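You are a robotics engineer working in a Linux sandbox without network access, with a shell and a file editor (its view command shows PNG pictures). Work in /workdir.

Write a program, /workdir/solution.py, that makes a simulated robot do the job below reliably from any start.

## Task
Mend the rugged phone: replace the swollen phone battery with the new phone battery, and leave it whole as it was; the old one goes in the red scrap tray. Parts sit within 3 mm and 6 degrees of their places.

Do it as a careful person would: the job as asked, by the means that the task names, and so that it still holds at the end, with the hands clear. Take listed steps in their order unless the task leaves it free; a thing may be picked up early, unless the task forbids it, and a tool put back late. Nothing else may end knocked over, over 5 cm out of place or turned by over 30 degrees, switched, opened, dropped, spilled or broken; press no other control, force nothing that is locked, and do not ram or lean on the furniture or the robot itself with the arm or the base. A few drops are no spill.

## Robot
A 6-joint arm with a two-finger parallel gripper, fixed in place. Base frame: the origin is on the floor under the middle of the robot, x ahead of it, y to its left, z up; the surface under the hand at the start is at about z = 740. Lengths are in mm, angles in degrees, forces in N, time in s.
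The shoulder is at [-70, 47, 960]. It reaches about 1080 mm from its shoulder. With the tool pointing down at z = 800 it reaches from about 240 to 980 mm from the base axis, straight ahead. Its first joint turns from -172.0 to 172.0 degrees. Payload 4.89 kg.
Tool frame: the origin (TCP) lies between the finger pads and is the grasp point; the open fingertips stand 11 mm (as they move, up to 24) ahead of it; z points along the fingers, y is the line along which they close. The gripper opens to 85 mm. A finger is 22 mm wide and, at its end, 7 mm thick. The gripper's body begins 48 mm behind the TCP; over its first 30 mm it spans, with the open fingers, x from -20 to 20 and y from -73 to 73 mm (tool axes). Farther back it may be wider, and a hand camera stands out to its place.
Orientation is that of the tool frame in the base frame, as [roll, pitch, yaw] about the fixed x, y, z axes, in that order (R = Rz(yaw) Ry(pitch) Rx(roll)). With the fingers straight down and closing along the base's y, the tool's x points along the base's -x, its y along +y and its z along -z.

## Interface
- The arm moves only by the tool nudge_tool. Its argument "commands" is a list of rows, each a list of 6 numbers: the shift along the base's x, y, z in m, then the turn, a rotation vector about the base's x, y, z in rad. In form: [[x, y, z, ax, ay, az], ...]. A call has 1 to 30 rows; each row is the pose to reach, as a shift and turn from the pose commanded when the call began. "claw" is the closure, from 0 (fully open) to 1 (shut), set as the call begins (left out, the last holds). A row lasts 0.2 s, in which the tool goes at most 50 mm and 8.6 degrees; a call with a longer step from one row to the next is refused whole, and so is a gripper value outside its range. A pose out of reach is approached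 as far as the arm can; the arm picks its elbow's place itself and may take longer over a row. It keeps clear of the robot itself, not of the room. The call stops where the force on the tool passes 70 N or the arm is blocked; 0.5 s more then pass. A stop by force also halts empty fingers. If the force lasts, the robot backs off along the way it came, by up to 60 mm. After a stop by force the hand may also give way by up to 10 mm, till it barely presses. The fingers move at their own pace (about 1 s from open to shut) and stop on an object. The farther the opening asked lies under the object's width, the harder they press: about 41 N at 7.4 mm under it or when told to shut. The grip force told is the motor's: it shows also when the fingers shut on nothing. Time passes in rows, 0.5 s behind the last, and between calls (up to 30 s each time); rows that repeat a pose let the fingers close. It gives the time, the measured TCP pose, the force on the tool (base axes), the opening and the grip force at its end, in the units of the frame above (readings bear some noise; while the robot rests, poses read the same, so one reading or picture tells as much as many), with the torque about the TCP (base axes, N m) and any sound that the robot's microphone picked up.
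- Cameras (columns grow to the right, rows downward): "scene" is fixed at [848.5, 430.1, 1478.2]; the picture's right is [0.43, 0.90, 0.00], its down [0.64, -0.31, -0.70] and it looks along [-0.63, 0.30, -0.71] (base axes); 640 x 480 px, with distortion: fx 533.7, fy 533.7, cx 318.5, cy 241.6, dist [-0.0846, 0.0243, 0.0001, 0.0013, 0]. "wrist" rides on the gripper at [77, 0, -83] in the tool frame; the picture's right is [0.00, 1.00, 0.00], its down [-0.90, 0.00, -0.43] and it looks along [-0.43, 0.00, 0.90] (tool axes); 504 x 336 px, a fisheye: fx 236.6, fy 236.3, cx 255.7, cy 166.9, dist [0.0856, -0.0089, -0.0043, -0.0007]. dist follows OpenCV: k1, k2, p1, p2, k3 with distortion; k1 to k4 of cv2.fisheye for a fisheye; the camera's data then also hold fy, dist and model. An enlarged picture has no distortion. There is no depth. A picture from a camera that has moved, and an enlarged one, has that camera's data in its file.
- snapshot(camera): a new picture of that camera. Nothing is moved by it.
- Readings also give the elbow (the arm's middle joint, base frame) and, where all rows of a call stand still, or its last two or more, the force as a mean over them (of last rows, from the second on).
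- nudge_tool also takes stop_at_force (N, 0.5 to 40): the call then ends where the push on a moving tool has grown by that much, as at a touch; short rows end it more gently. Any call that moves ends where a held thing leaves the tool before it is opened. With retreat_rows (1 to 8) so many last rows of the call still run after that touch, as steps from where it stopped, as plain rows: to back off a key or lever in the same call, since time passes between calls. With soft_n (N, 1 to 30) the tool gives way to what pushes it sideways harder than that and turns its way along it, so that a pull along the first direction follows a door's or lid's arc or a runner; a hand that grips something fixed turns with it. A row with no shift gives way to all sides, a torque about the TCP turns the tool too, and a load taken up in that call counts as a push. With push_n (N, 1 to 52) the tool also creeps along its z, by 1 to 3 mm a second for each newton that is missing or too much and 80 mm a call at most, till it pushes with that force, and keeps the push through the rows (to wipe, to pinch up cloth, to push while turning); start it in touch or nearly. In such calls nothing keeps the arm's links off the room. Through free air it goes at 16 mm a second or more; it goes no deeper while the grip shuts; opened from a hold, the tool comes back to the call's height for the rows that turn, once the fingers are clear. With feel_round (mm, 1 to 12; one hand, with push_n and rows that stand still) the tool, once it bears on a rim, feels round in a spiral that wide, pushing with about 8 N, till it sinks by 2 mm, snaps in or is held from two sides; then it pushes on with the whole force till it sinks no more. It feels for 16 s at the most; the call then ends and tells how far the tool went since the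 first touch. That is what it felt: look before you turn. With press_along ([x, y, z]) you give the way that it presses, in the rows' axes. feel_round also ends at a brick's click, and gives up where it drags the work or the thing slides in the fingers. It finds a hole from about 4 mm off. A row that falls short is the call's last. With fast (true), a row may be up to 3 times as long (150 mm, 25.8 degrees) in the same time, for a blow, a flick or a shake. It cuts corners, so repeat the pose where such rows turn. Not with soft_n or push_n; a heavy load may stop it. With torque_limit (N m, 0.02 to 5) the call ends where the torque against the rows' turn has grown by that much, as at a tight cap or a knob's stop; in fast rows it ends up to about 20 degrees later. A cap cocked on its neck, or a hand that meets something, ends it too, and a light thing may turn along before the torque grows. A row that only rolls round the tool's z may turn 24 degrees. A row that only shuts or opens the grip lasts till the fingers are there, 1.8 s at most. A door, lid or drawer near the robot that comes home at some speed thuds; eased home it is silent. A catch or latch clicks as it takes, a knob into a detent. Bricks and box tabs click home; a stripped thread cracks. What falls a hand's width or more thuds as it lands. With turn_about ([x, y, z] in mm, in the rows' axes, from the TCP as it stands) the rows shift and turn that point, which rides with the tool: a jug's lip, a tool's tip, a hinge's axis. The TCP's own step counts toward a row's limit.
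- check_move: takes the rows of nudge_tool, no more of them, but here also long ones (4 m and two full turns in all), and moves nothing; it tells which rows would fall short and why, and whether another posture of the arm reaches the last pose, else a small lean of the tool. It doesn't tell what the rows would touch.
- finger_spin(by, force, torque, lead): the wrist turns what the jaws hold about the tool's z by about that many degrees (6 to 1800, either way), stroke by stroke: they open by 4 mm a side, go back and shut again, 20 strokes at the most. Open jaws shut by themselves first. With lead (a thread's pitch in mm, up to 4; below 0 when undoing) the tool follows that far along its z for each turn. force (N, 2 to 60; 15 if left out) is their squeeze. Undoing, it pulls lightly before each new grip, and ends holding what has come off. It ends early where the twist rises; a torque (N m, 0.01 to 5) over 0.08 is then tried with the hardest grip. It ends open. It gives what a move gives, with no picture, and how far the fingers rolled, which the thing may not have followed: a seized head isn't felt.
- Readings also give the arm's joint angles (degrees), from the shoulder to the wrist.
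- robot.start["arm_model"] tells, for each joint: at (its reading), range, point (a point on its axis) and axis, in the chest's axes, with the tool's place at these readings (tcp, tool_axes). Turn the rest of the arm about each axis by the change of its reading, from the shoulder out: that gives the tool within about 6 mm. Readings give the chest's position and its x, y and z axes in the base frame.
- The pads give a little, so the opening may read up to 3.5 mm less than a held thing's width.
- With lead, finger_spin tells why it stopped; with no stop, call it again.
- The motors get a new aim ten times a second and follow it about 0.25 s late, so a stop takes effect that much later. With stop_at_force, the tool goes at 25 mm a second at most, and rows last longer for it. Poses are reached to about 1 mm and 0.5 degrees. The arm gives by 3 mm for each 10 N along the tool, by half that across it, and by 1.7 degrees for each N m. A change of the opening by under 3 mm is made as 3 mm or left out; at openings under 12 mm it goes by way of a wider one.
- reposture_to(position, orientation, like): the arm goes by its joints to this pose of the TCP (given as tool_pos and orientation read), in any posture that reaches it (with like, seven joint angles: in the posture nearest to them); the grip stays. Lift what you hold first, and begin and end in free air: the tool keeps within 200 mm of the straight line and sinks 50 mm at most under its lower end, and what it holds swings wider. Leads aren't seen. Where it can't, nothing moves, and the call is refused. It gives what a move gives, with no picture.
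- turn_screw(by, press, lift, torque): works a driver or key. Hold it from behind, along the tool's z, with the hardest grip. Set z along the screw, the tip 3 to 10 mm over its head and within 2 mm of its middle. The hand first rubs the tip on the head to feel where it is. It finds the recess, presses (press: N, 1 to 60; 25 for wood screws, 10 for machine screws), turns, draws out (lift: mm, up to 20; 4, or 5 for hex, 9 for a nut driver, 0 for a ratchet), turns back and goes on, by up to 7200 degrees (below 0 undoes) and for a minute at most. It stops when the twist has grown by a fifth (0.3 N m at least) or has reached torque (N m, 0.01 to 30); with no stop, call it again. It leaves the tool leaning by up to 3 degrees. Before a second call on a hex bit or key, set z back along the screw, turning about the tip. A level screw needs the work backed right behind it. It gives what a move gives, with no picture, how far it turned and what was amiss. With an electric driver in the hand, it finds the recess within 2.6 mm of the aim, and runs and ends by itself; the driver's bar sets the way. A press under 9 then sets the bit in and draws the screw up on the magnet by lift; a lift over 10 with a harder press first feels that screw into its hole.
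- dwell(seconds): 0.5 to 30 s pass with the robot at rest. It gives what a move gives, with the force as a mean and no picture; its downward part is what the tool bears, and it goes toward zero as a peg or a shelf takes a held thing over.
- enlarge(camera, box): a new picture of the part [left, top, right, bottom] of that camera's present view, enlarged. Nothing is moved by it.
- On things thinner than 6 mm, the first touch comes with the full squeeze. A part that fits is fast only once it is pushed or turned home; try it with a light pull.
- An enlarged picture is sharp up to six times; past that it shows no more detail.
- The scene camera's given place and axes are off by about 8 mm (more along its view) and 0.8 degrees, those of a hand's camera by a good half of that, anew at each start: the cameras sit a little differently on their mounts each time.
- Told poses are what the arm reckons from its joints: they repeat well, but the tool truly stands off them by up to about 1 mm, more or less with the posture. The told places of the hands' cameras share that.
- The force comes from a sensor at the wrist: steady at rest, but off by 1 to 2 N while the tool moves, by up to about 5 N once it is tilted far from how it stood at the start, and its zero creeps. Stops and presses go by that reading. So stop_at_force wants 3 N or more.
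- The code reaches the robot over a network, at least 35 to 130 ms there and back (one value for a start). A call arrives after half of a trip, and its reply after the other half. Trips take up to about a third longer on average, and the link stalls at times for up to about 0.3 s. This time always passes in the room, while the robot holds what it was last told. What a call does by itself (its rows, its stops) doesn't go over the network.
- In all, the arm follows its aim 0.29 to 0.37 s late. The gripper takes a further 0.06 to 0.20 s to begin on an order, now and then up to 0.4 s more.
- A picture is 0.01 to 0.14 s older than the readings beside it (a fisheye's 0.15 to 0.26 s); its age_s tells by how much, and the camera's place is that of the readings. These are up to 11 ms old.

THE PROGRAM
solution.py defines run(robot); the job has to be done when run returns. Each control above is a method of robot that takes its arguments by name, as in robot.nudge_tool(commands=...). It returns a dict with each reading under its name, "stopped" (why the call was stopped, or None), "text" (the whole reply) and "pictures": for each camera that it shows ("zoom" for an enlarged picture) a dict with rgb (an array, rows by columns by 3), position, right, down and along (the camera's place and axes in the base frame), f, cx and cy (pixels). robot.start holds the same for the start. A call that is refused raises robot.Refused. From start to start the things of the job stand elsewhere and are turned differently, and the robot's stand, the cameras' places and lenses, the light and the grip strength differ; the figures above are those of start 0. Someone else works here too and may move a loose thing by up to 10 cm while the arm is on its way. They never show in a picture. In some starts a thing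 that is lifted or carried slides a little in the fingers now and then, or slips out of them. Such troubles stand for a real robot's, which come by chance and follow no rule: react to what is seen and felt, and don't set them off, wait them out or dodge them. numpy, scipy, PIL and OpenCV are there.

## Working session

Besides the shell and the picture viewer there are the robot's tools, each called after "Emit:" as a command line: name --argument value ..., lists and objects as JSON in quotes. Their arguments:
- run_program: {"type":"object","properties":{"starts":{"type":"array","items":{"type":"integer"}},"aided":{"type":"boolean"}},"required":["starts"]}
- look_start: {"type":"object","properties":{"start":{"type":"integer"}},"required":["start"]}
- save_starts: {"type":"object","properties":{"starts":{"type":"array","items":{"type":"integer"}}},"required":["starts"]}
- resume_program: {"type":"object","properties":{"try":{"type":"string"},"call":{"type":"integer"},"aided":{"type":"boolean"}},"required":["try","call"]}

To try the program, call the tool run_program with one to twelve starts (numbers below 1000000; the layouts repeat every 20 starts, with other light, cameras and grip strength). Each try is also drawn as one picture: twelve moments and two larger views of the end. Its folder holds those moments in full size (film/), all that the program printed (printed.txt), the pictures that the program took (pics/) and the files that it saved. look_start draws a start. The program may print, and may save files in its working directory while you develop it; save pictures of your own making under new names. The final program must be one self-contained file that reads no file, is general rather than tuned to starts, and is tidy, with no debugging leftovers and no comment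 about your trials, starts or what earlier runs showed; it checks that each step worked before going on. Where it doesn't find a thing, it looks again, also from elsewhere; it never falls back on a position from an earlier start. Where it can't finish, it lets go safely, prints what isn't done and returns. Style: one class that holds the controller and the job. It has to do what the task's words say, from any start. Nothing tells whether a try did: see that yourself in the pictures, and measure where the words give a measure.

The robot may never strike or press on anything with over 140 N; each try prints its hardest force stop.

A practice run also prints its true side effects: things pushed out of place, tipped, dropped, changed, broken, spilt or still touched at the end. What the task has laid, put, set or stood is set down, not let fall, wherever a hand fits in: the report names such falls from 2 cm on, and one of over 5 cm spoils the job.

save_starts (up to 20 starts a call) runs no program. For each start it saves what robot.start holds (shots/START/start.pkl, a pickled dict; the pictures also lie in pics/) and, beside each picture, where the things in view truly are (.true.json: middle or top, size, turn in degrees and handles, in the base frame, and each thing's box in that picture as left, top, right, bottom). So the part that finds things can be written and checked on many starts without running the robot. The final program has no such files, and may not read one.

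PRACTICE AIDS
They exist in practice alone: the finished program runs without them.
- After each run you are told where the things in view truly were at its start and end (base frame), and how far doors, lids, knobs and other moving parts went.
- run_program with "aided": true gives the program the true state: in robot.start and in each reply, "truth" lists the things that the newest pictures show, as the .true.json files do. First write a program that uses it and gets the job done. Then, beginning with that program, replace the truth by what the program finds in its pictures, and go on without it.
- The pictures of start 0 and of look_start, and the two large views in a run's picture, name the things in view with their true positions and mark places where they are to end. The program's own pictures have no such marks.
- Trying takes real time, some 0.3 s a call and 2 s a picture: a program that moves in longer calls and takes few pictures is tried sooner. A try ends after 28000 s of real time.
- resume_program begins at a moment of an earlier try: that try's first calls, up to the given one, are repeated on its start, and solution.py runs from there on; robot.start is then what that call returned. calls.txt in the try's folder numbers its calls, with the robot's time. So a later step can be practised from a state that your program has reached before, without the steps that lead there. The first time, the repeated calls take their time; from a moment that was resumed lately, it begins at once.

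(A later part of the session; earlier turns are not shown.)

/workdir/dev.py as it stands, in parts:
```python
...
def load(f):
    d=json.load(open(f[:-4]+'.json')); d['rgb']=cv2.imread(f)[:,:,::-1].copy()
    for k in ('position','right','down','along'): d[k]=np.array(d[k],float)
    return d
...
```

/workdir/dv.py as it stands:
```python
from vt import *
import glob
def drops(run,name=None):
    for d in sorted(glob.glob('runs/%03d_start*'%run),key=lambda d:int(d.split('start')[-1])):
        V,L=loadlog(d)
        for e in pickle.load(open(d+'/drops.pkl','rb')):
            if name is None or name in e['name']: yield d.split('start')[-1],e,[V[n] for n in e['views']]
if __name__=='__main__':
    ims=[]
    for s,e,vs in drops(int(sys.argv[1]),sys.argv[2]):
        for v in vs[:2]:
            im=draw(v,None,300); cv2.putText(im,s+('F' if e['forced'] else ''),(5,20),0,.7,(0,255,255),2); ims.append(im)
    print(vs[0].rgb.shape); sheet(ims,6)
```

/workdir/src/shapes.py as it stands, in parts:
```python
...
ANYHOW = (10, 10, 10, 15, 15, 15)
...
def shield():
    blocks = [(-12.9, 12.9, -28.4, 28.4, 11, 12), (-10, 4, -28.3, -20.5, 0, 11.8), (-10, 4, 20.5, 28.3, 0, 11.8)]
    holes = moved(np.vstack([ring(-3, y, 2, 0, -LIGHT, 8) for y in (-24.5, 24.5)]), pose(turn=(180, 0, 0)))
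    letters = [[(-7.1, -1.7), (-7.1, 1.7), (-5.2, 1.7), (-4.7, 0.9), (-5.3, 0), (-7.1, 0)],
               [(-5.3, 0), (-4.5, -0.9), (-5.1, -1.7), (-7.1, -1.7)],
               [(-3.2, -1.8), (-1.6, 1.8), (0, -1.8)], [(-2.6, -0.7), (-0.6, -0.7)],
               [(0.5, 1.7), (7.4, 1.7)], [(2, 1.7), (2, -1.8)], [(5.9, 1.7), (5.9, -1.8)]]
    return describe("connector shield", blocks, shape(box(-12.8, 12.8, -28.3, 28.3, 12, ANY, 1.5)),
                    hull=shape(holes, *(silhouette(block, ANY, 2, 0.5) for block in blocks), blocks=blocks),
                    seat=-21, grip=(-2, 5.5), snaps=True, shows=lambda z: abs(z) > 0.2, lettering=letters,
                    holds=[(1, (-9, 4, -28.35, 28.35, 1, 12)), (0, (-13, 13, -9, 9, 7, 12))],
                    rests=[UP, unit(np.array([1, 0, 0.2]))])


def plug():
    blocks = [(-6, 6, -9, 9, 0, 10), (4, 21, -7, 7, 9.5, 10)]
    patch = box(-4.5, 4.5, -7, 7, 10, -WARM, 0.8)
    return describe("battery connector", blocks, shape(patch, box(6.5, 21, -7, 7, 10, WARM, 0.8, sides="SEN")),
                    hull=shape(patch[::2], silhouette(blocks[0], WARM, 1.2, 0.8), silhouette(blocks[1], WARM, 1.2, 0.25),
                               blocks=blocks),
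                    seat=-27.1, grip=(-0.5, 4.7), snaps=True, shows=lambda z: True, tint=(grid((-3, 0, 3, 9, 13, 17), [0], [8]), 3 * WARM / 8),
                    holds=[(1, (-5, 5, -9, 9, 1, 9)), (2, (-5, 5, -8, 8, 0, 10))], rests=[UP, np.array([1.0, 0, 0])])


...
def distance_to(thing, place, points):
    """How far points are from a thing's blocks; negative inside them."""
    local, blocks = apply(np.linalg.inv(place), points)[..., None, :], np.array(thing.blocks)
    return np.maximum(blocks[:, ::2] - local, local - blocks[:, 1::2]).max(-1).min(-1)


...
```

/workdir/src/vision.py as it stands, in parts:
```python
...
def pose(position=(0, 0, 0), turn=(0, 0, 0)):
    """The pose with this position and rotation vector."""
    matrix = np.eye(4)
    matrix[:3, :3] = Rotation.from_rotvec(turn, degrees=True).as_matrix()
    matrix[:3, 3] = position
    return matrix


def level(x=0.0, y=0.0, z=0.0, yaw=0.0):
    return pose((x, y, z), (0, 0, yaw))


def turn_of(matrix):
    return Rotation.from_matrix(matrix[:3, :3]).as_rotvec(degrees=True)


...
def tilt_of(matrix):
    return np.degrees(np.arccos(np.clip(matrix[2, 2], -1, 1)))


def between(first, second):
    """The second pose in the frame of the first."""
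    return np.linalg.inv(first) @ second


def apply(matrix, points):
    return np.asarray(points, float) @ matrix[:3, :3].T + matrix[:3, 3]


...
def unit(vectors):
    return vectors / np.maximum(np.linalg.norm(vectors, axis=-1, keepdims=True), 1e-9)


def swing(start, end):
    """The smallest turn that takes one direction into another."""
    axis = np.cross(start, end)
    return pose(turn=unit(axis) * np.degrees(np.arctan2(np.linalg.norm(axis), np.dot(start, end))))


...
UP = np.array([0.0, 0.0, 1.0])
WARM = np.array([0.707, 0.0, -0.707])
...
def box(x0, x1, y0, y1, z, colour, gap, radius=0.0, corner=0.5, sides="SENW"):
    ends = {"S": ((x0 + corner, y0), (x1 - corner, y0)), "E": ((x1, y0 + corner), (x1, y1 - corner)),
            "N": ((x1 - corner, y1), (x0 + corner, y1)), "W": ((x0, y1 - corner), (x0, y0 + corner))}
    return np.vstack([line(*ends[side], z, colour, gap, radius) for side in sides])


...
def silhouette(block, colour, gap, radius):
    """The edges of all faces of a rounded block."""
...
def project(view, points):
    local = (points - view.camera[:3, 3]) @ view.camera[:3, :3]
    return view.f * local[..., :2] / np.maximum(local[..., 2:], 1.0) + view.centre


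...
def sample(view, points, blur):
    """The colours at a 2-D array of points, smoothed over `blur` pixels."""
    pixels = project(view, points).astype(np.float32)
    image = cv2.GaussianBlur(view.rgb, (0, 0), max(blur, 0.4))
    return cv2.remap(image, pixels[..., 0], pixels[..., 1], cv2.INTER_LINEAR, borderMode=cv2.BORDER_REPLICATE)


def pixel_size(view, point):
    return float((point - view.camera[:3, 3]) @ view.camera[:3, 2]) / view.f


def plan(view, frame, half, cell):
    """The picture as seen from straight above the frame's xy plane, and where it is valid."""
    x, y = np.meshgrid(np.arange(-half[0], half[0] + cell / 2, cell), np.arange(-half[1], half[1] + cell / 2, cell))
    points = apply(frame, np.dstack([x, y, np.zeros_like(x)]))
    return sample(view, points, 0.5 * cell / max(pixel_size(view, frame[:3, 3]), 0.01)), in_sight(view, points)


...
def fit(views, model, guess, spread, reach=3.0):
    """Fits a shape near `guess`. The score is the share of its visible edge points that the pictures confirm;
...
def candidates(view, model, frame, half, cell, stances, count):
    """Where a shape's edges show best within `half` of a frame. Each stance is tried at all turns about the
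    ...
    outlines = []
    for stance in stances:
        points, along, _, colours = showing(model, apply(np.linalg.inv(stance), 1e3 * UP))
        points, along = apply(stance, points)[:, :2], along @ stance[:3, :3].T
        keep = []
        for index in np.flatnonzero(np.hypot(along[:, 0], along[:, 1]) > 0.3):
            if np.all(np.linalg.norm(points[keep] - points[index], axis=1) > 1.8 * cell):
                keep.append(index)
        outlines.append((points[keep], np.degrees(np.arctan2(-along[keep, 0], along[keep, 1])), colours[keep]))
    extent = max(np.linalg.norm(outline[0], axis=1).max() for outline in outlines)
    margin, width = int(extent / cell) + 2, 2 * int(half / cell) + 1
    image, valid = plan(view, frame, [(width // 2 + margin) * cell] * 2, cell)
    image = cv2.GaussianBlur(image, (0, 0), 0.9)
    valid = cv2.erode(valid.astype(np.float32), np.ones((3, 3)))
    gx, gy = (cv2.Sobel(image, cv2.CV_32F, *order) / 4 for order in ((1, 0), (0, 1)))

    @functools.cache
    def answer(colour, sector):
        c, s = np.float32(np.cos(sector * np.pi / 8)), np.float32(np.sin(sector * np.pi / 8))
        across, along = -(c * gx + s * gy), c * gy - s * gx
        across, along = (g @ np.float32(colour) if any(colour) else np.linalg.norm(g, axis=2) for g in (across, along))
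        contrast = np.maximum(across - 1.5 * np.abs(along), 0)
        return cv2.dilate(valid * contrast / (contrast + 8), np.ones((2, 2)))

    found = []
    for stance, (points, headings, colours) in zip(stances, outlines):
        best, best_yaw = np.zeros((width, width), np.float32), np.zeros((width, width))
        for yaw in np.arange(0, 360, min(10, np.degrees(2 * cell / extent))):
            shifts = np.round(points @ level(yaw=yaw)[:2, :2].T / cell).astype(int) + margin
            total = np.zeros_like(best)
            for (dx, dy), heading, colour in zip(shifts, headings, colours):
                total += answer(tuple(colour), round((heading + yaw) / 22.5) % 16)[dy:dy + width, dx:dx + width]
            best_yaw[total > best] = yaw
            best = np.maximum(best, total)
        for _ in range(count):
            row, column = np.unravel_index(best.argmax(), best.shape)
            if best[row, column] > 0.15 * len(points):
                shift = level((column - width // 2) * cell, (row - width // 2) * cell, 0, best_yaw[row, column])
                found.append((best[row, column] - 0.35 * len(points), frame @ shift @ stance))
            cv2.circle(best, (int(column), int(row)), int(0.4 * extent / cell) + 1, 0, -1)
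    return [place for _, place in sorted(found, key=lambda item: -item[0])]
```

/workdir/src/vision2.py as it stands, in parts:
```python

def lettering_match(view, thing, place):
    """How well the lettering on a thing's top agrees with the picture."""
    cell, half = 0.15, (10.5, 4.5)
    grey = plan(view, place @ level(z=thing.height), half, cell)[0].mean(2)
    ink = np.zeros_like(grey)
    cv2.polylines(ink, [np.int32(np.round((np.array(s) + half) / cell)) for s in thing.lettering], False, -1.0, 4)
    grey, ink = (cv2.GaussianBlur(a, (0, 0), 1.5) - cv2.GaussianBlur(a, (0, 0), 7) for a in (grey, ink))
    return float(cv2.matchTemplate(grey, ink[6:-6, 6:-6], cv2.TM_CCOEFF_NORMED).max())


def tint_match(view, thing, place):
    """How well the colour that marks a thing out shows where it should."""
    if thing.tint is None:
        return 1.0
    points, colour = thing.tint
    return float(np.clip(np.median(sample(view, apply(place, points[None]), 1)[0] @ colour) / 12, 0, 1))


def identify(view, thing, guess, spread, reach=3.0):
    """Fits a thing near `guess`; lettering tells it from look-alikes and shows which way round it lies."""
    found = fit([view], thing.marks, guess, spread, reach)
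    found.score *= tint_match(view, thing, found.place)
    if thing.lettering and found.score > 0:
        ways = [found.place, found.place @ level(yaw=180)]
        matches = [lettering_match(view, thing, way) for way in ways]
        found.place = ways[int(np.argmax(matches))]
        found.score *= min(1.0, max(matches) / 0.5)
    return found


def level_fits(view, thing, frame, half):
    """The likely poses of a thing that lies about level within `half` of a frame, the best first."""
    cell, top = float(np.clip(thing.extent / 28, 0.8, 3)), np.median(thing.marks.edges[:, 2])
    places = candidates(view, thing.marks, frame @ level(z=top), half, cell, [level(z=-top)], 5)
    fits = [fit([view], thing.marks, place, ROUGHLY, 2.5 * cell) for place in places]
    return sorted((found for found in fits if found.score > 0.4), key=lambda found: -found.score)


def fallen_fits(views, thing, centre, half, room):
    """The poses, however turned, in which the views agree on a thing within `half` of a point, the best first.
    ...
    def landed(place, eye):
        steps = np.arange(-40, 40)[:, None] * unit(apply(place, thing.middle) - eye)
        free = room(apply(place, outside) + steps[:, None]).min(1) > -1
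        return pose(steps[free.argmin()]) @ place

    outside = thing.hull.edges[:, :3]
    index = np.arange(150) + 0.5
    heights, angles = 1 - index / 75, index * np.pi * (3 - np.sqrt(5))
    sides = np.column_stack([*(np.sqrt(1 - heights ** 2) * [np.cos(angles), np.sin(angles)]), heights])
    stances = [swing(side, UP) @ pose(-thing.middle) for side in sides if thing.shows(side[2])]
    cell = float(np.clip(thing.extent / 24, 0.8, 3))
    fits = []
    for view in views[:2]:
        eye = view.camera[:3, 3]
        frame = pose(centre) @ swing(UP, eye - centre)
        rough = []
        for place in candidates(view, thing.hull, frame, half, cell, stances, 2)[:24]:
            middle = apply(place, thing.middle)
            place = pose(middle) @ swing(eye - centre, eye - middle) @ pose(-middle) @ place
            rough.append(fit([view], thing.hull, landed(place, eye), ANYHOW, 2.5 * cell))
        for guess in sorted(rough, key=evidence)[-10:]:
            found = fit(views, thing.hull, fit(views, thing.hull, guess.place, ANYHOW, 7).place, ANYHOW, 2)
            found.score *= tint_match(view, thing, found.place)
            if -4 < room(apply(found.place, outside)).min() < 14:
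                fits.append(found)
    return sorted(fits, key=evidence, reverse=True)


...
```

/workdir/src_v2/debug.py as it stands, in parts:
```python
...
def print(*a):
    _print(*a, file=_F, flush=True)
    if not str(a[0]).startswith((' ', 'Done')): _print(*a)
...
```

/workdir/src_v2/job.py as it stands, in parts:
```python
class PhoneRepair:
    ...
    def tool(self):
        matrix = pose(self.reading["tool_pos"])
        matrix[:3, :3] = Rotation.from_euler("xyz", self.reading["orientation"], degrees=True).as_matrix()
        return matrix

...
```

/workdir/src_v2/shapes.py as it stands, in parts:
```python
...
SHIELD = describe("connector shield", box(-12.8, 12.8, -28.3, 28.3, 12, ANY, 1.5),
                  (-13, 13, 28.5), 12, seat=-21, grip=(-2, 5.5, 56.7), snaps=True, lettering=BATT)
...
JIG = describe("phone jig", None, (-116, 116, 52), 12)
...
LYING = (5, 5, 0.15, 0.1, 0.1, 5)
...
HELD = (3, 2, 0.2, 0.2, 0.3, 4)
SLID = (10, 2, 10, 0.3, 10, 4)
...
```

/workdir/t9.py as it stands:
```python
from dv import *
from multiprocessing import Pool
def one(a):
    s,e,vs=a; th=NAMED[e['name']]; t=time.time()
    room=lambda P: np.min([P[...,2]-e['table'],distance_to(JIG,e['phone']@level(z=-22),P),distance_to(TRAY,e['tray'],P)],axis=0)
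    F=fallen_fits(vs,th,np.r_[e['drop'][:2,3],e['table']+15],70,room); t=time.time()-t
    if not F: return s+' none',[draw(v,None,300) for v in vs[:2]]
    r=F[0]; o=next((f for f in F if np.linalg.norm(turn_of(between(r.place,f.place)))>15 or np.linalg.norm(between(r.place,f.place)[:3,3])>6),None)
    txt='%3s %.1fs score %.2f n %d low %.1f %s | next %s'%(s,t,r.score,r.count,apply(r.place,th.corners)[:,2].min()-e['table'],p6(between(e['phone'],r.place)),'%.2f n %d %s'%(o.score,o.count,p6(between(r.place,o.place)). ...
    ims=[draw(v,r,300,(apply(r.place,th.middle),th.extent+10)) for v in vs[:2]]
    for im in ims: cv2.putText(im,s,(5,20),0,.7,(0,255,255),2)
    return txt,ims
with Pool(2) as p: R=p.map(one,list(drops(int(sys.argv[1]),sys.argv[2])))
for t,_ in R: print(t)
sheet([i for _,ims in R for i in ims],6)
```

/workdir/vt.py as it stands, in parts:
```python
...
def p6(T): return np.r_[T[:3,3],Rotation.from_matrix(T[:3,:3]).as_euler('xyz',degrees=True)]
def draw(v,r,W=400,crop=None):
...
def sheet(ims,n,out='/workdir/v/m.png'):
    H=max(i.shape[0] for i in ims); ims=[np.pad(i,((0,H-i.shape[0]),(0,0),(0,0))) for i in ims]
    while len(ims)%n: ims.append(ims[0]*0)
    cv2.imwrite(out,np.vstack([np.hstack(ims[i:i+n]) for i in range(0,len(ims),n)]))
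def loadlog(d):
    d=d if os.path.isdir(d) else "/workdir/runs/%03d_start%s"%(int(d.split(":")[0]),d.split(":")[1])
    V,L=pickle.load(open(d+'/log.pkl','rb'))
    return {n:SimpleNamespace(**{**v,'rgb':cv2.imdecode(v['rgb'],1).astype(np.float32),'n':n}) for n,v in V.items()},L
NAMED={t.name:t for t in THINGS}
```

```bash
cd /workdir; python3 - <<'E'
p='src/shapes.py'; s=open(p).read()
s=s.replace("blocks = [(-6, 6, -9, 9, 0, 10), (4, 21, -7, 7, 9.5, 10)]","blocks = [(-6, 6, -9, 9, 0, 9.4), (4, 21, -7, 7, 8.5, 9.5)]")
s=s.replace("patch = box(-4.5, 4.5, -7, 7, 10, -WARM, 0.8)","patch = box(-4.5, 4.5, -7, 7, 9.6, -WARM, 0.8)").replace('box(6.5, 21, -7, 7, 10, WARM','box(6.5, 21, -7, 7, 9.5, WARM').replace("silhouette(blocks[1], WARM, 1.2, 0.25)","silhouette(blocks[1], WARM, 1.2, 0.5)")
s=s.replace("(2, (-5, 5, -8, 8, 0, 10))","(2, (-5, 5, -8, 8, 0, 9.6))")
s=s.replace("-20.5, 0, 11.8), (-10, 4, 20.5, 28.3, 0, 11.8)]","-20.5, 0, 11.3), (-10, 4, 20.5, 28.3, 0, 11.3)]").replace("unit(np.array([1, 0, 0.2]))","unit(np.array([1, 0, 0.3]))")
open(p,'w').write(s)
p='src/vision.py'; s=open(p).read()
s=s.replace("return cv2.dilate(valid * contrast / (contrast + 8), np.ones((2, 2)))","return cv2.dilate(np.uint16(100 * valid * contrast / (contrast + 8)), np.ones((2, 2)))")
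old=s[s.index("    found = []\n    for stance, (points"):]
new='''    found = []
    for stance, (points, headings, colours) in zip(stances, outlines):
        best, best_yaw = np.zeros((2, width, width), np.uint16)
        for yaw in range(0, 360, min(10, int(np.degrees(2 * cell / extent)))):
            shifts = np.round(points @ level(yaw=yaw)[:2, :2].T / cell).astype(int) + margin
            sectors = np.round((headings + yaw) / 22.5).astype(int) % 16
            total = np.zeros_like(best)
            for (dx, dy), colour, sector in zip(shifts.tolist(), colours, sectors.tolist()):
                total += answer(colour, sector)[dy:dy + width, dx:dx + width]
            best_yaw[total > best] = yaw
            best = np.maximum(best, total)
        for _ in range(count):
            row, column = np.unravel_index(best.argmax(), best.shape)
            if best[row, column] > 15 * len(points):
                shift = level((column - width // 2) * cell, (row - width // 2) * cell, 0, float(best_yaw[row, column]))
                found.append((float(best[row, column]) - 35 * len(points), frame @ shift @ stance))
            cv2.circle(best, (int(column), int(row)), int(0.4 * extent / cell) + 1, 0, -1)
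    return [place for _, place in sorted(found, key=lambda item: -item[0])]
'''
s=s.replace(old,new)
s=s.replace("outlines.append((points[keep], np.degrees(np.arctan2(-along[keep, 0], along[keep, 1])), colours[keep]))","outlines.append((points[keep], np.degrees(np.arctan2(-along[keep, 0], along[keep, 1])), [*map(tuple, colours[keep])]))")
open(p,'w').write(s)
p='src/vision2.py'; s=open(p).read()
old=s[s.index("def lettering_match"):s.index("def level_fits")]
new='''def lettering_match(view, thing, place):
    """How well the lettering on a plate's nearer face agrees with the picture."""
    face, cell, half = place @ level(z=thing.height), 0.15, (10.5, 4.5)
    if between(face, view.camera)[2, 3] < 0:
        face = face @ pose((0, 0, -1), (0, 180, 0))
    grey = plan(view, face, half, cell)[0].mean(2)
    ink = np.zeros_like(grey)
    cv2.polylines(ink, [np.int32(np.round((np.array(s) + half) / cell)) for s in thing.lettering], False, -1.0, 4)
    grey, ink = (cv2.GaussianBlur(a, (0, 0), 1.5) - cv2.GaussianBlur(a, (0, 0), 7) for a in (grey, ink))
    return float(cv2.matchTemplate(grey, ink[6:-6, 6:-6], cv2.TM_CCOEFF_NORMED).max())


def likeness(view, thing, place):
    """How well the lettering or the colour that marks a thing out shows where it should; 1 is enough."""
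    if thing.lettering:
        return lettering_match(view, thing, place) / 0.55
    if thing.tint:
        points, colour = thing.tint
        return float(np.median(sample(view, apply(place, points[None]), 1)[0] @ colour) / 12)
    return 1.0


def identify(views, thing, model, guess, spread, reach=3.0):
    """Fits a thing near `guess` and tells it from look-alikes; its lettering shows which way round it lies."""
    found = fit(views, model, guess, spread, reach)
    ways = [found.place, found.place @ level(yaw=180)] if thing.lettering else [found.place]
    matches = [max(likeness(view, thing, way) for view in views) for way in ways]
    if matches[-1] > matches[0]:
        found = fit(views, model, ways[-1], spread, 1.5)
    found.score *= np.clip(max(matches), 0, 1)
    return found


'''
s=s.replace(old,new)
old=s[s.index("    for view in views[:2]:"):s.index("            if -4 < room")]
new='''    for view in views:
        eye = view.camera[:3, 3]
        frame = pose(centre) @ swing(UP, eye - centre)
        rough = []
        for place in candidates(view, thing.hull, frame, half, cell, stances, 2)[:24]:
            middle = apply(place, thing.middle)
            place = pose(middle) @ swing(eye - centre, eye - middle) @ pose(-middle) @ place
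            rough.append(fit([view], thing.hull, landed(place, eye), ANYHOW, 2.5 * cell))
        for guess in sorted(rough, key=evidence)[-8:]:
            found = identify(views, thing, thing.hull, fit(views, thing.hull, guess.place, ANYHOW, 7).place, ANYHOW, 2)
'''
s=s.replace(old,new); open(p,'w').write(s)
E
export OMP_NUM_THREADS=1 OPENBLAS_NUM_THREADS=1; python3 t9.py 15 shield; python3 t9.py 15 "battery conn"
```

```text
  0 18.9s score 0.88 n 281 low -0.4 [-70.   -38.25  -6.9   30.82  -6.45  14.13] | next 0.20 n 331 [ 41. -21.  18. 173. -76.  81.]
  1 19.3s score 0.08 n 225 low 23.6 [-100.73  -18.8     5.67   -6.86   -3.76   -1.85] | next 0.08 n 276 [  3.  -1.   1.  -0. -15.   0.]
  3 19.4s score 0.88 n 414 low -0.1 [-21.94 -72.73  -9.83 179.53  -0.31  75.24] | next 0.50 n 319 [   5.   -0.   11.  179.  -47. -179.]
  4 18.5s score 0.96 n 293 low -0.4 [-46.41 -92.9  -13.24 -18.61  -0.65 -31.21] | next 0.40 n 309 [ 1.  4. -6. 16. -7. -3.]
  5 17.4s score 0.81 n 288 low -0.6 [-70.55 -37.67  -7.81  30.74  -1.94  -1.89] | next 0.14 n 290 [  8. -55.  34.  -3.  -4. 180.]
  6 19.5s score 0.92 n 310 low -0.3 [-57.75 -47.05  -8.09  28.85  20.86 -15.11] | next 0.45 n 343 [  4.  -1.   7.  -6. -30.   2.]
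  7 21.3s score 0.61 n 396 low 0.7 [-185.34  -98.18   -9.08  179.75    0.37 -125.95] | next 0.41 n 359 [-7. -0. -5.  2. 29.  1.]
  8 17.9s score 0.80 n 396 low 0.8 [-87.77 -79.35  -3.06 167.23  -0.69 177.55] | next 0.43 n 384 [-5.  1. -4. -1. 23. -0.]
  9 21.1s score 0.89 n 287 low 12.1 [-64.45 -75.11  -7.81  -3.96   1.45  -6.25] | next 0.47 n 279 [  9.   0.   0.   0. -37.   0.]
 10 19.1s score 0.17 n 276 low 24.9 [  8.51  -7.98   9.26 -12.     8.23 -88.13] | next 0.15 n 285 [-12.  -8.   2. -20. -25.  33.]
 11 15.8s score 0.68 n 333 low -2.7 [-159.37  -89.11  -14.86    2.22  -71.56  -14.9 ] | next 0.12 n 226 [  30.   86.  -35.   -8.  -53. -162.]
 13 19.3s score 0.96 n 295 low -0.8 [-40.12 -40.74  -9.46  26.95  10.89 -20.1 ] | next 0.37 n 344 [  3.   1.  19.  -4. -70.   4.]
  0 19.3s score 0.91 n 339 low -0.3 [ 164.27  -68.15  -22.24    0.13   -0.78 -158.87] | next 0.66 n 248 [ -2.   0.   9. 179. -26.   0.]
  1 21.5s score 0.34 n 233 low 5.3 [212.59 -90.47  -6.61  77.55 -15.34 144.47] | next 0.32 n 292 [ -3. -17.   7. -79.  -1. -17.]
  3 20.2s score 0.96 n 246 low -0.7 [ 194.63 -102.28  -13.17  179.73   -1.34 -104.11] | next 
  4 23.6s score 0.98 n 333 low -0.9 [ 41.6  -67.18 -22.68   0.42  -1.79 -27.32] | next 
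  5 23.0s score 0.79 n 255 low -0.6 [ 32.16 -78.82 -13.51  90.28  -0.46 123.61] | next 0.40 n 285 [  0.   7.  -0.   7.   2. -21.]
  6 22.4s score 0.80 n 238 low -0.4 [ 48.11 -63.08 -16.06 179.39 -87.96   7.23] | next 0.42 n 303 [  1.   1.  10. 174.   6. -10.]
  7 24.6s score 0.89 n 316 low 22.0 [ 19.65 -34.46   2.15 -13.42  -0.69   4.32] | next 0.50 n 232 [  -1.   -1.    9. -158.  -19.   -5.]
  8 22.8s score 0.95 n 255 low -0.2 [ 133.56  -87.18  -12.54 -179.38   -1.83 -125.47] | next 
  9 24.7s score 0.93 n 278 low -0.2 [ 111.73  -73.88  -12.6  -179.57   -1.55 -159.28] | next 
 10 21.0s score 0.95 n 236 low -0.2 [  32.03  -74.65  -12.48 -178.69   -1.6  -149.34] | next 
 11 24.6s score 0.77 n 276 low 0.1 [  -3.16  -69.36  -12.8    90.61   -0.07 -161.45] | next 0.35 n 327 [ 2.  2. -0. -1. -1. 83.]
```

```bash
cd /workdir; export OMP_NUM_THREADS=1 OPENBLAS_NUM_THREADS=1; python3 t9.py 15 swollen; cp v/m.png v/m1.png; python3 t9.py 15 new; cp v/m.png v/m2.png; python3 t9.py 15 cover
```

```text
  1 10.1s score 0.76 n 551 low 18.8 [141.28  10.52   0.97   3.75   4.31  22.29] | next 0.36 n 555 [  1.   1.  10.  -9. -18.   4.]
  3 9.3s score 0.73 n 566 low 24.6 [ 91.57  -6.77   3.66   1.48  -0.77 -14.07] | next 
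  4 10.1s score 0.73 n 575 low 24.2 [74.73  4.    3.01  1.14  0.6  10.23] | next 0.48 n 551 [  1.  -1.   7.  -6. -11.   0.]
  5 9.4s score 0.68 n 555 low 2.9 [178.15   7.02  -7.09  -2.17  18.08  -0.35] | next 0.49 n 577 [ 4.  2. -9. 10. -8. -1.]
  6 8.3s score 0.81 n 512 low -1.8 [ 188.8  -110.23  -22.51    2.89   -0.26    0.16] | next 0.43 n 479 [ -1.  -0.  10. -31.  -2.  -0.]
  8 8.9s score 0.74 n 564 low 20.5 [173.35  -0.75  -0.85   0.6    0.65 -20.36] | next 0.27 n 555 [-1.  4.  4. 57.  4.  2.]
  9 7.9s score 0.77 n 575 low 23.5 [ 85.46  14.49   2.97  -1.49   1.44 -11.09] | next 
 10 7.9s score 0.82 n 520 low -1.6 [ 190.14 -109.    -22.71    1.96    0.17   -0.17] | next 
 11 10.4s score 0.83 n 560 low -0.8 [ 197.11 -107.93  -22.35    0.32   -0.5   -20.14] | next 
 13 10.5s score 0.76 n 566 low 20.2 [134.43  -4.72   1.51  -1.74   4.11 -27.86] | next 0.27 n 508 [ -8.  -7.  32.  46. -55. -30.]
  0 10.2s score 0.84 n 494 low -0.7 [-259.13  -20.88  -22.52   -0.35    0.13  -11.48] | next 
  1 8.9s score 0.97 n 555 low 0.1 [26.2  68.94 -8.12  2.56 20.79 97.76] | next 0.26 n 568 [ 13.   0.   0.   2. -18.  -1.]
  3 11.2s score 0.88 n 555 low -0.2 [ 31.14  71.37 -15.41 -17.05   0.02   1.93] | next 0.35 n 555 [-0. -7.  2.  7.  6.  3.]
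  4 8.7s score 0.94 n 555 low -0.6 [-12.27  71.44 -15.42 -14.75  -2.13  -6.7 ] | next 0.29 n 555 [ 1. -9.  4.  1. -8. -0.]
  5 7.9s score 0.94 n 566 low 22.6 [33.61 36.34  2.93 -3.85  1.24 15.35] | next 0.41 n 564 [  1.  -0.  14.   1. -23.  -1.]
  6 7.0s score 0.99 n 555 low 0.1 [ 8.92 70.64 -8.95 -0.13 21.06 89.97] | next 0.26 n 551 [ 21.   1.  -1.   3. -29.  -1.]
  7 7.5s score 0.89 n 555 low -0.3 [-34.05  70.53 -15.3  -17.53   0.08  -0.3 ] | next 0.33 n 568 [-0. -8.  4.  5.  6.  7.]
  8 7.1s score 0.79 n 573 low -0.7 [-244.27  -26.07  -21.86   -0.95   -0.68  -19.75] | next 
  9 6.9s score 0.88 n 491 low -1.7 [-264.46  -22.59  -23.19    0.34    0.62    0.83] | next 
 10 8.5s score 0.94 n 590 low 23.7 [31.34 27.94  3.86 -3.51  1.2  17.38] | next 0.40 n 459 [-0.  2. 12. 68.  0.  0.]
 11 10.4s score 0.96 n 555 low -0.8 [ -6.65  90.21 -22.59  -0.07  -0.3  -13.03] | next 0.39 n 579 [ -8.  -8.  29.  29. -53. -27.]
 13 10.6s score 0.95 n 564 low -1.0 [-246.61   -1.29  -22.77    0.04   -0.35  -11.56] | next 
  0 6.9s score 0.91 n 320 low -0.8 [-130.48   31.     -8.3   -23.31    0.19   25.46] | next 0.57 n 346 [ -0.  -0.   0.   0.  -0. 180.]
  1 7.1s score 0.98 n 363 low -0.6 [-155.59   26.06   -9.31   -1.07   -9.3    -0.77] | next 0.66 n 391 [  0.  -0.   0.   0.  -0. 180.]
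  3 6.0s score 0.97 n 343 low -1.6 [-157.73   -4.95   -9.43   -4.23   -8.48   20.57] | next 0.64 n 388 [   0.   -0.   -0.   -0.   -0. -180.]
  4 5.5s score 0.97 n 370 low -1.2 [-139.76   26.51   -8.35   -2.04  -10.02   -3.11] | next 0.67 n 393 [  0.  -0.   0.   0.  -0. 180.]
  5 6.5s score 0.98 n 353 low -0.8 [-143.16   53.13   -8.65  -11.02   -5.35    5.76] | next 0.62 n 353 [ -0.  -0.  -0.   0.   0. 180.]
  6 7.2s score 0.99 n 366 low -0.4 [-129.44   -2.9    -3.8    -0.01  -13.77   -1.9 ] | next 0.66 n 390 [  0.   0.   0.  -0.  -0. 180.]
  7 5.6s score 0.91 n 371 low 0.2 [-125.37   32.18   -6.99   -3.27   -9.43  -15.64] | next 0.65 n 392 [ -0.  -0.  -0.   0.   0. 180.]
  8 6.8s score 0.98 n 361 low 8.5 [-170.75   -0.9    -6.28   -0.05   -5.26   -2.04] | next 0.66 n 387 [ -0.   0.  -0.  -0.   0. 180.]
  9 5.6s score 0.95 n 296 low -0.6 [-123.89   52.56   -9.37  -21.52   -0.04   12.31] | next 0.57 n 320 [ -0.   0.  -0.  -0.   0. 180.]
 10 4.7s score 0.95 n 301 low -0.7 [-171.09   48.02   -9.87  -20.27    0.23    6.67] | next 0.57 n 321 [ -0.   0.  -0.   0.   0. 180.]
 11 6.1s score 0.98 n 395 low -0.6 [-151.     -1.     -8.49    4.02   -8.59  -21.65] | next 0.67 n 398 [  0.   0.   0.  -0.  -0. 180.]
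 13 4.7s score 0.94 n 293 low -0.7 [-142.26   49.65   -9.62  -21.08   -0.08   17.09] | next 0.58 n 318 [  0.   0.   0.   0.  -0. 180.]
```

```bash
cd /workdir; cat > t13.py <<'E'
from dv import *
import vt
for s,e,vs in drops(15,'shield'):
    if s=='10':
        room=lambda P: np.min([P[...,2]-e['table'],distance_to(JIG,e['phone']@level(z=-22),P)],axis=0)
        F=fallen_fits(vs,SHIELD,apply(e['phone'],[-45,-65,-8]),16,room)
        for r in F[:3]: print(r.score,p6(between(e['phone'],r.place)))
        T=F[0].place; sheet([draw(v,F[0],450,(apply(T,SHIELD.middle),42)) for v in vs],3)
        c0=vt.candidates
        def c(view,model,frame,half,cell,stances,count):
            R=c0(view,model,frame,half,cell,stances,4)
            m=project(view,apply(T,SHIELD.middle))
            print(len(R),[(i,int(min(np.linalg.norm(turn_of(between(T@level(yaw=y),p))) for y in (0,180)))) for i,p in enumerate(R) if np.linalg.norm(project(view,apply(p,SHIELD.middle))-m)*pixel_size(view,T[:3,3])<6][:12])
            return R
        vt.candidates=c
        F=fallen_fits(vs,SHIELD,np.r_[e['drop'][:2,3],e['table']+15],70,room)
E
python3 t13.py
```

```text
0.8121583296297477 [-40.59 -66.58  -2.33  46.72 -50.82 -62.07]
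0.8121238915576796 [-40.59 -66.58  -2.33  46.72 -50.82 -62.07]
0.8120665621682296 [-40.59 -66.58  -2.33  46.72 -50.82 -62.07]
480 [(334, 53)]
480 []
480 []
```

View /workdir/v/m.png

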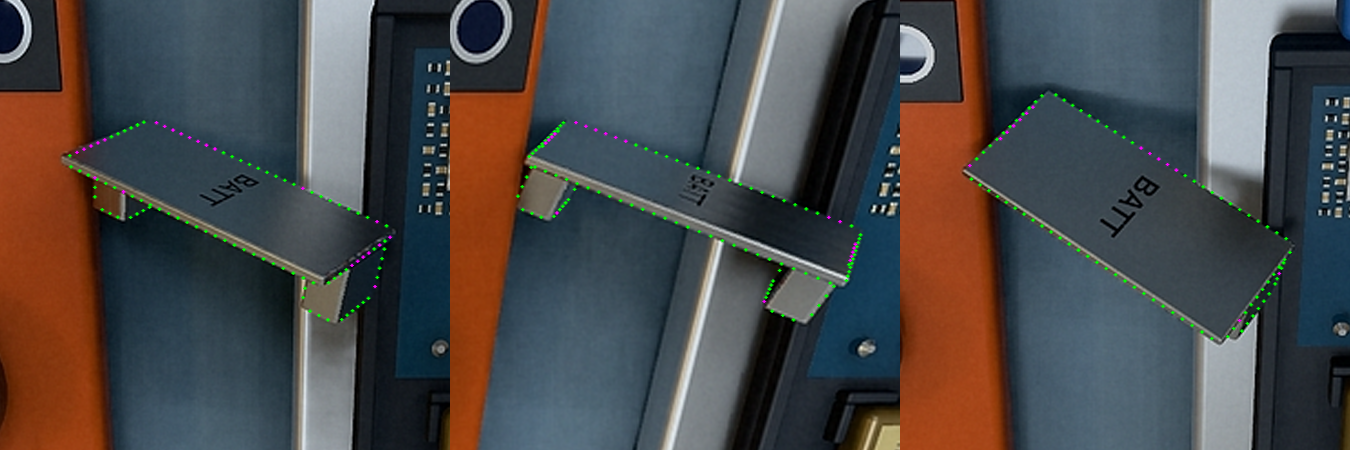

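```bash
cd /workdir; cat > t14.py <<'E'
from vt import *
import collections
S=collections.defaultdict(list)
for d in sorted(glob.glob('runs/014_start*')):
    V,L=loadlog(d); held=None
    for e in L:
        if e['name'] not in NAMED: continue
        th=NAMED[e['name']]; v=V[e['n']]; v.camera=e['camera']
        if e['spread']==LYING:
            held=None
            r=identify([v],th,th.marks,e['guess'],LYING,5); lo=fit([v],th.marks,r.place,ANYHOW,1.5); o=between(r.place,lo.place)
            if e['score']>.6 and r.score>.6: S[th.name].append([r.score,e['score'],lo.score-r.score,*p6(between(e['place'],r.place))[[0,1]],o[2,3],tilt_of(o)])
            else: print(d[-7:],th.name,'old %.2f new %.2f loose %.2f'%(e['score'],r.score,lo.score))
        if e['spread']==HELD:
            if held is None or held[0]!=th.name:
                r=fit([v],th.marks,e['guess'],HELD,3); held=(th.name,between(v.tool,r.place)); S['held '+th.name].append([r.score,e['score'],*p6(between(e['place'],r.place))[[0,1]]])
            else:
                T=v.tool@held[1]; F=[fit([v],th.marks,T@level(z=-z),SLID,1.5) for z in (0,1.5,3,4.5,6,7.5)]; r=max(F,key=lambda f:f.score); dd=p6(between(T,r.place))
                if abs(dd[2])>.5 or r.score<.7: print(d[-7:],e['n'],'SLID',th.name,dd,np.round([f.score for f in F],2))
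                else: S['again '+th.name].append([r.score,*dd])
for k,a in S.items(): a=np.array(a); print(k,len(a),'\n   min',a.min(0),'\n   med',np.median(a,0),'\n   max',a.max(0))
E
export OMP_NUM_THREADS=1 OPENBLAS_NUM_THREADS=1; python3 t14.py
```

```text
start15 39 SLID new battery [-0.01 -0.   -3.05 -0.   -0.09  0.06] [0.32 0.93 1.   0.83 0.81 0.49]
start15 40 SLID new battery [ 0.    0.01 -3.05 -0.01 -0.06  0.04] [0.5  0.96 1.   0.83 0.49 0.52]
start15 41 SLID new battery [-0.    0.01 -3.05 -0.   -0.06  0.05] [0.44 0.96 1.   0.83 0.82 0.53]
start15 42 SLID new battery [-0.    0.02 -3.02 -0.   -0.16  0.04] [0.39 0.96 1.   0.83 0.84 0.51]
start15 43 SLID new battery [ 0.    0.01 -3.01 -0.   -0.16  0.01] [0.39 0.96 1.   0.83 0.83 0.51]
start15 44 SLID new battery [ 0.   -0.   -3.02 -0.   -0.15  0.05] [0.3  0.96 1.   0.83 0.83 0.51]
start15 63 SLID back cover [ 0.06 -0.   -0.82  0.    0.04 -0.06] [0.96 0.96 0.64 0.3  0.3  0.3 ]
start17 40 SLID new battery [-0.28  0.01 -0.54 -0.02  0.05 -0.03] [0.97 1.   0.47 0.59 0.38 0.37]
start17 50 SLID connector shield [ 0.18  0.08 -0.63  0.01 -0.23 -0.12] [0.8  0.83 0.37 0.1  0.04 0.21]
start17 51 SLID connector shield [ 0.18  0.12 -0.6   0.01 -0.25 -0.2 ] [0.82 0.82 0.33 0.1  0.05 0.21]
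start19 50 SLID connector shield [ 0.18  0.17 -0.67  0.01  0.56  0.02] [0.85 0.93 0.39 0.05 0.12 0.21]
start19 55 SLID back cover [ 0.04 -0.   -0.81  0.   -0.03 -0.04] [0.95 0.95 0.67 0.31 0.3  0.26]
start20 swollen battery old 0.14 new 0.00 loose 0.14
start20 swollen battery old 0.58 new 0.58 loose 0.77
start21 battery connector old 0.18 new 0.09 loose 0.18
start21 new battery old 0.09 new 0.01 loose 0.12
start22 43 SLID new battery [ 0.21  0.04 -3.68 -0.01  0.29 -0.29] [0.38 0.93 0.94 1.   0.49 0.48]
start22 new battery old 0.48 new 0.15 loose 0.50
start23 scrap tray old 0.44 new 0.44 loose 0.44
start34 62 SLID back cover [ 0.01  0.16 -4.73  0.   -0.12 -0.29] [0.32 0.4  0.59 0.94 0.88 0.61]
start34 back cover old 0.14 new 0.15 loose 0.23
start34 back cover old 0.15 new 0.15 loose 0.23
start34 back cover old 0.07 new 0.02 loose 0.02
start34 back cover old 0.15 new 0.15 loose 0.22
back cover 46 
   min [ 1.    0.91  0.   -0.01 -0.   -0.9   0.02] 
   med [ 1.    1.    0.   -0.   -0.   -0.13  0.16] 
   max [1.   1.   0.   0.01 0.   0.45 0.44]
held back cover 24 
   min [ 0.94  0.94 -0.02 -0.01] 
   med [ 0.94  0.94 -0.    0.  ] 
   max [0.96 0.96 0.01 0.01]
connector shield 46 
   min [ 0.87  0.87 -0.02 -0.02 -0.01 -0.88  0.17] 
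   med [ 0.97  0.97  0.   -0.   -0.   -0.14  0.81] 
   max [1.   1.   0.12 0.   0.   0.56 1.31]
held connector shield 23 
   min [ 0.53  0.53 -0.03 -0.  ] 
   med [ 0.86  0.86 -0.01  0.  ] 
   max [0.92 0.92 0.   0.04]
battery connector 46 
   min [ 0.93  0.93 -0.    0.18 -0.01  0.03  0.05] 
   med [0.98 0.99 0.   0.22 0.   0.53 0.29] 
   max [1.   1.   0.   0.27 0.03 1.24 0.57]
held battery connector 23 
   min [ 0.91  0.91  0.3  -0.02] 
   med [0.97 0.97 0.32 0.  ] 
   max [1.   1.   0.37 0.04]
scrap tray 35 
   min [ 1.    1.    0.   -0.01 -0.   -0.29  0.06] 
   med [ 1.    1.    0.    0.   -0.   -0.03  0.17] 
   max [1.   1.   0.   0.02 0.   0.42 0.34]
swollen battery 34 
   min [ 0.75  0.74 -0.   -0.01 -0.   -0.64  0.07] 
   med [ 0.92  0.91  0.    0.   -0.   -0.    0.22] 
   max [0.99 0.99 0.   0.01 0.   0.24 0.47]
held swollen battery 13 
   min [ 0.71  0.69 -0.01 -0.  ] 
   med [ 0.8   0.78  0.   -0.  ] 
   max [0.91 0.88 0.01 0.  ]
new battery 27 
   min [ 0.8   0.77 -0.05 -0.02 -0.   -2.15  0.01] 
   med [ 1.    1.    0.    0.    0.   -0.78  0.89] 
   max [1.   1.   0.14 0.02 0.   2.78 4.86]
held new battery 15 
   min [ 0.78  0.78 -0.01 -0.  ] 
   med [1. 1. 0. 0.] 
   max [1.   1.   0.02 0.  ]
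again new battery 10 
   min [ 0.94 -0.09 -0.01 -0.43 -0.01 -0.13 -0.03] 
   med [ 1.    0.03  0.01 -0.05 -0.01  0.03 -0.01] 
   max [1.   0.06 0.11 0.02 0.01 0.65 0.13]
again battery connector 11 
   min [ 0.93 -0.01 -0.05 -0.39 -0.   -0.27 -0.09] 
   med [ 0.97  0.23 -0.01 -0.33 -0.   -0.24  0.01] 
   max [ 0.99  0.24  0.02  0.03  0.   -0.12  0.11]
again connector shield 9 
   min [ 0.81  0.05 -0.02 -0.39 -0.   -0.37  0.01] 
   med [ 0.88  0.24  0.07 -0.3  -0.   -0.2   0.1 ] 
   max [ 0.92  0.27  0.1   0.03  0.   -0.04  0.22]
again back cover 9 
   min [ 0.94 -0.   -0.03 -0.36 -0.   -0.15 -0.09] 
   med [ 0.95  0.   -0.01 -0.27 -0.   -0.04 -0.03] 
   max [ 0.95  0.06  0.01 -0.09  0.    0.04 -0.01]
```

```bash
cd /workdir; cat shots/0/*.true.json 2>/dev/null | head -c 1500; ls shots shots/0 | head -40; python3 - <<'E'
import json,glob
f=glob.glob('/workdir/shots/*/**/*scene*.true.json',recursive=True); print(len(f))
for p in f[:20]:
    t=json.load(open(p)); t=t if isinstance(t,list) else t.get('things',t)
    for x in t:
        if 'leaflet' in str(x.get('name')) : print(x)
E
```

```text
shots:
0
1
10
11
12
13
14
15
16
17
18
19
2
3
4
5
6
7
8
9

shots/0:
pics
start.pkl
20
{'name': 'leaflet', 'centre': [275.0, 773.0, 873.0], 'size': [420.0, 193.0, 265.0], 'yaw': -13.0, 'tilt': 0, 'foot_top_z': [740.0, 1005.0], 'box': [241, 64, 439, 242]}
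{'name': 'leaflet', 'centre': [320.0, 765.0, 873.0], 'size': [420.0, 193.0, 265.0], 'yaw': 12.0, 'tilt': 0, 'foot_top_z': [740.0, 1005.0], 'box': [354, -7, 647, 268]}
```

```bash
cd /workdir; grep -h TEXT runs/015_start0/log.txt | cut -c1-600; python3 - <<'E'
import pickle
s=pickle.load(open('/workdir/shots/0/start.pkl','rb')); print([j['range'] for j in s['arm_model']['joints']] if 'joints' in s['arm_model'] else s['arm_model'])
E
grep -n "check_move" -r runs/016_start12/solution.py | head; head -c 1500 runs/016_start12/printed.txt; grep -h CALIB runs/01[24]*/log.txt | sed 's/.*phone//' | tr -d '[],' | awk '{printf "%d/%d ", sqrt($1*$1+$2*$2), atan2($2,$1)*57.3}'
```

```text
TEXT None t: 237.3
{'at': [70.15, -4.03, 0.0, 113.09, 109.01, 89.97, 70.05], 'range': [[-170.0, 170.0], [-95.0, 112.0], [0.0, 0.0], [2.0, 164.0], [-66.0, 273.0], [-170.0, 170.0], [-175.0, 175.0]], 'point': [[60.0, 0.0, 0.0], [-69.8, 46.9, 0.0], [-69.8, 46.9, 0.0], [43.3, -25.7, 424.0], [169.1, 322.8, 295.9], [49.7, 365.9, 295.9], [83.5, 459.9, 195.9]], 'axis': [[0.0, 0.0, 1.0], [-0.9406, 0.3396, 0.0], [0.0, 0.0, 0.0], [-0.9406, 0.3396, 0.0], [0.9406, -0.3396, 0.0], [-0.3396, -0.9406, 0.0008], [-0.0008, -0.0006, -1.0]], 'slides': [False, False, False, False, False, False, False], 'tcp': [83.4, 459.8, 53.8], 'tool_axes': [[-1.0, -0.0017, 0.0008], [-0.0017, 1.0, -0.0006], [-0.0008, -0.0006, -1.0]]}
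911:        return robot.check_move(commands=rows)
{'stopped': None, 'text': 'every row is in reach', 'every row is in reach': '', 'pictures': {}}
{'stopped': None, 'text': "would fall short: row 1 (row 1: the arm would meet the robot's body; short by 79.0 mm and 0.0 degrees; no clear posture reaches the last pose from here; it does with the tool turned by [11.0, 11.0, 0.0] degrees about the base axes)", 'would fall short': "row 1 (row 1: the arm would meet the robot's body; short by 79.0 mm and 0.0 degrees; no clear posture reaches the last pose from here; it does with the tool turned by [11.0, 11.0, 0.0] degrees about the base axes)", 'pictures': {}}
30 770 322 | 30 820 306 | 30 850 281 | 30 880 273 | 30 920 265 | 
56 770 306 | 56 820 281 | 56 850 306 | 56 880 330 | 56 920 362 | 
80 770 281 | 80 820 265 | 80 850 298 | 80 880 322 | 80 920 346 | 
110 770 249 | 110 820 273 | 110 850 306 | 110 880 338 | 110 920 371 | 
(210, 430) 55 [(-90, 1), (-45, 1), (0, 1), (45, 1), (90, 1), (135, 1), (180, 1)]
(210, 430) -38 [(-90, 1), (-45, 1), (0, 1), (45, 1), (90, 1), (135, 1), (180, 1)]
(360, 580) 55 [(-90, 1), (-45, 1), (0, 1), (45, 1), (90, 1), (135, 1), (180, 1)]
(360, 580) -38 [(-90, 1), (-45, 1), (0, 1), (45, 1), (90, 1), (135, 1), (180, 1)]
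Traceback (most recent call last):
  File "solution.py", line 928, in run
    759/66 584/68 677/71 694/58 727/73 654/56 604/64 677/71 715/64 782/62 715/64 627/60 760/65 627/60 603/64 584/68 678/26 603/64 603/64 626/60 
```

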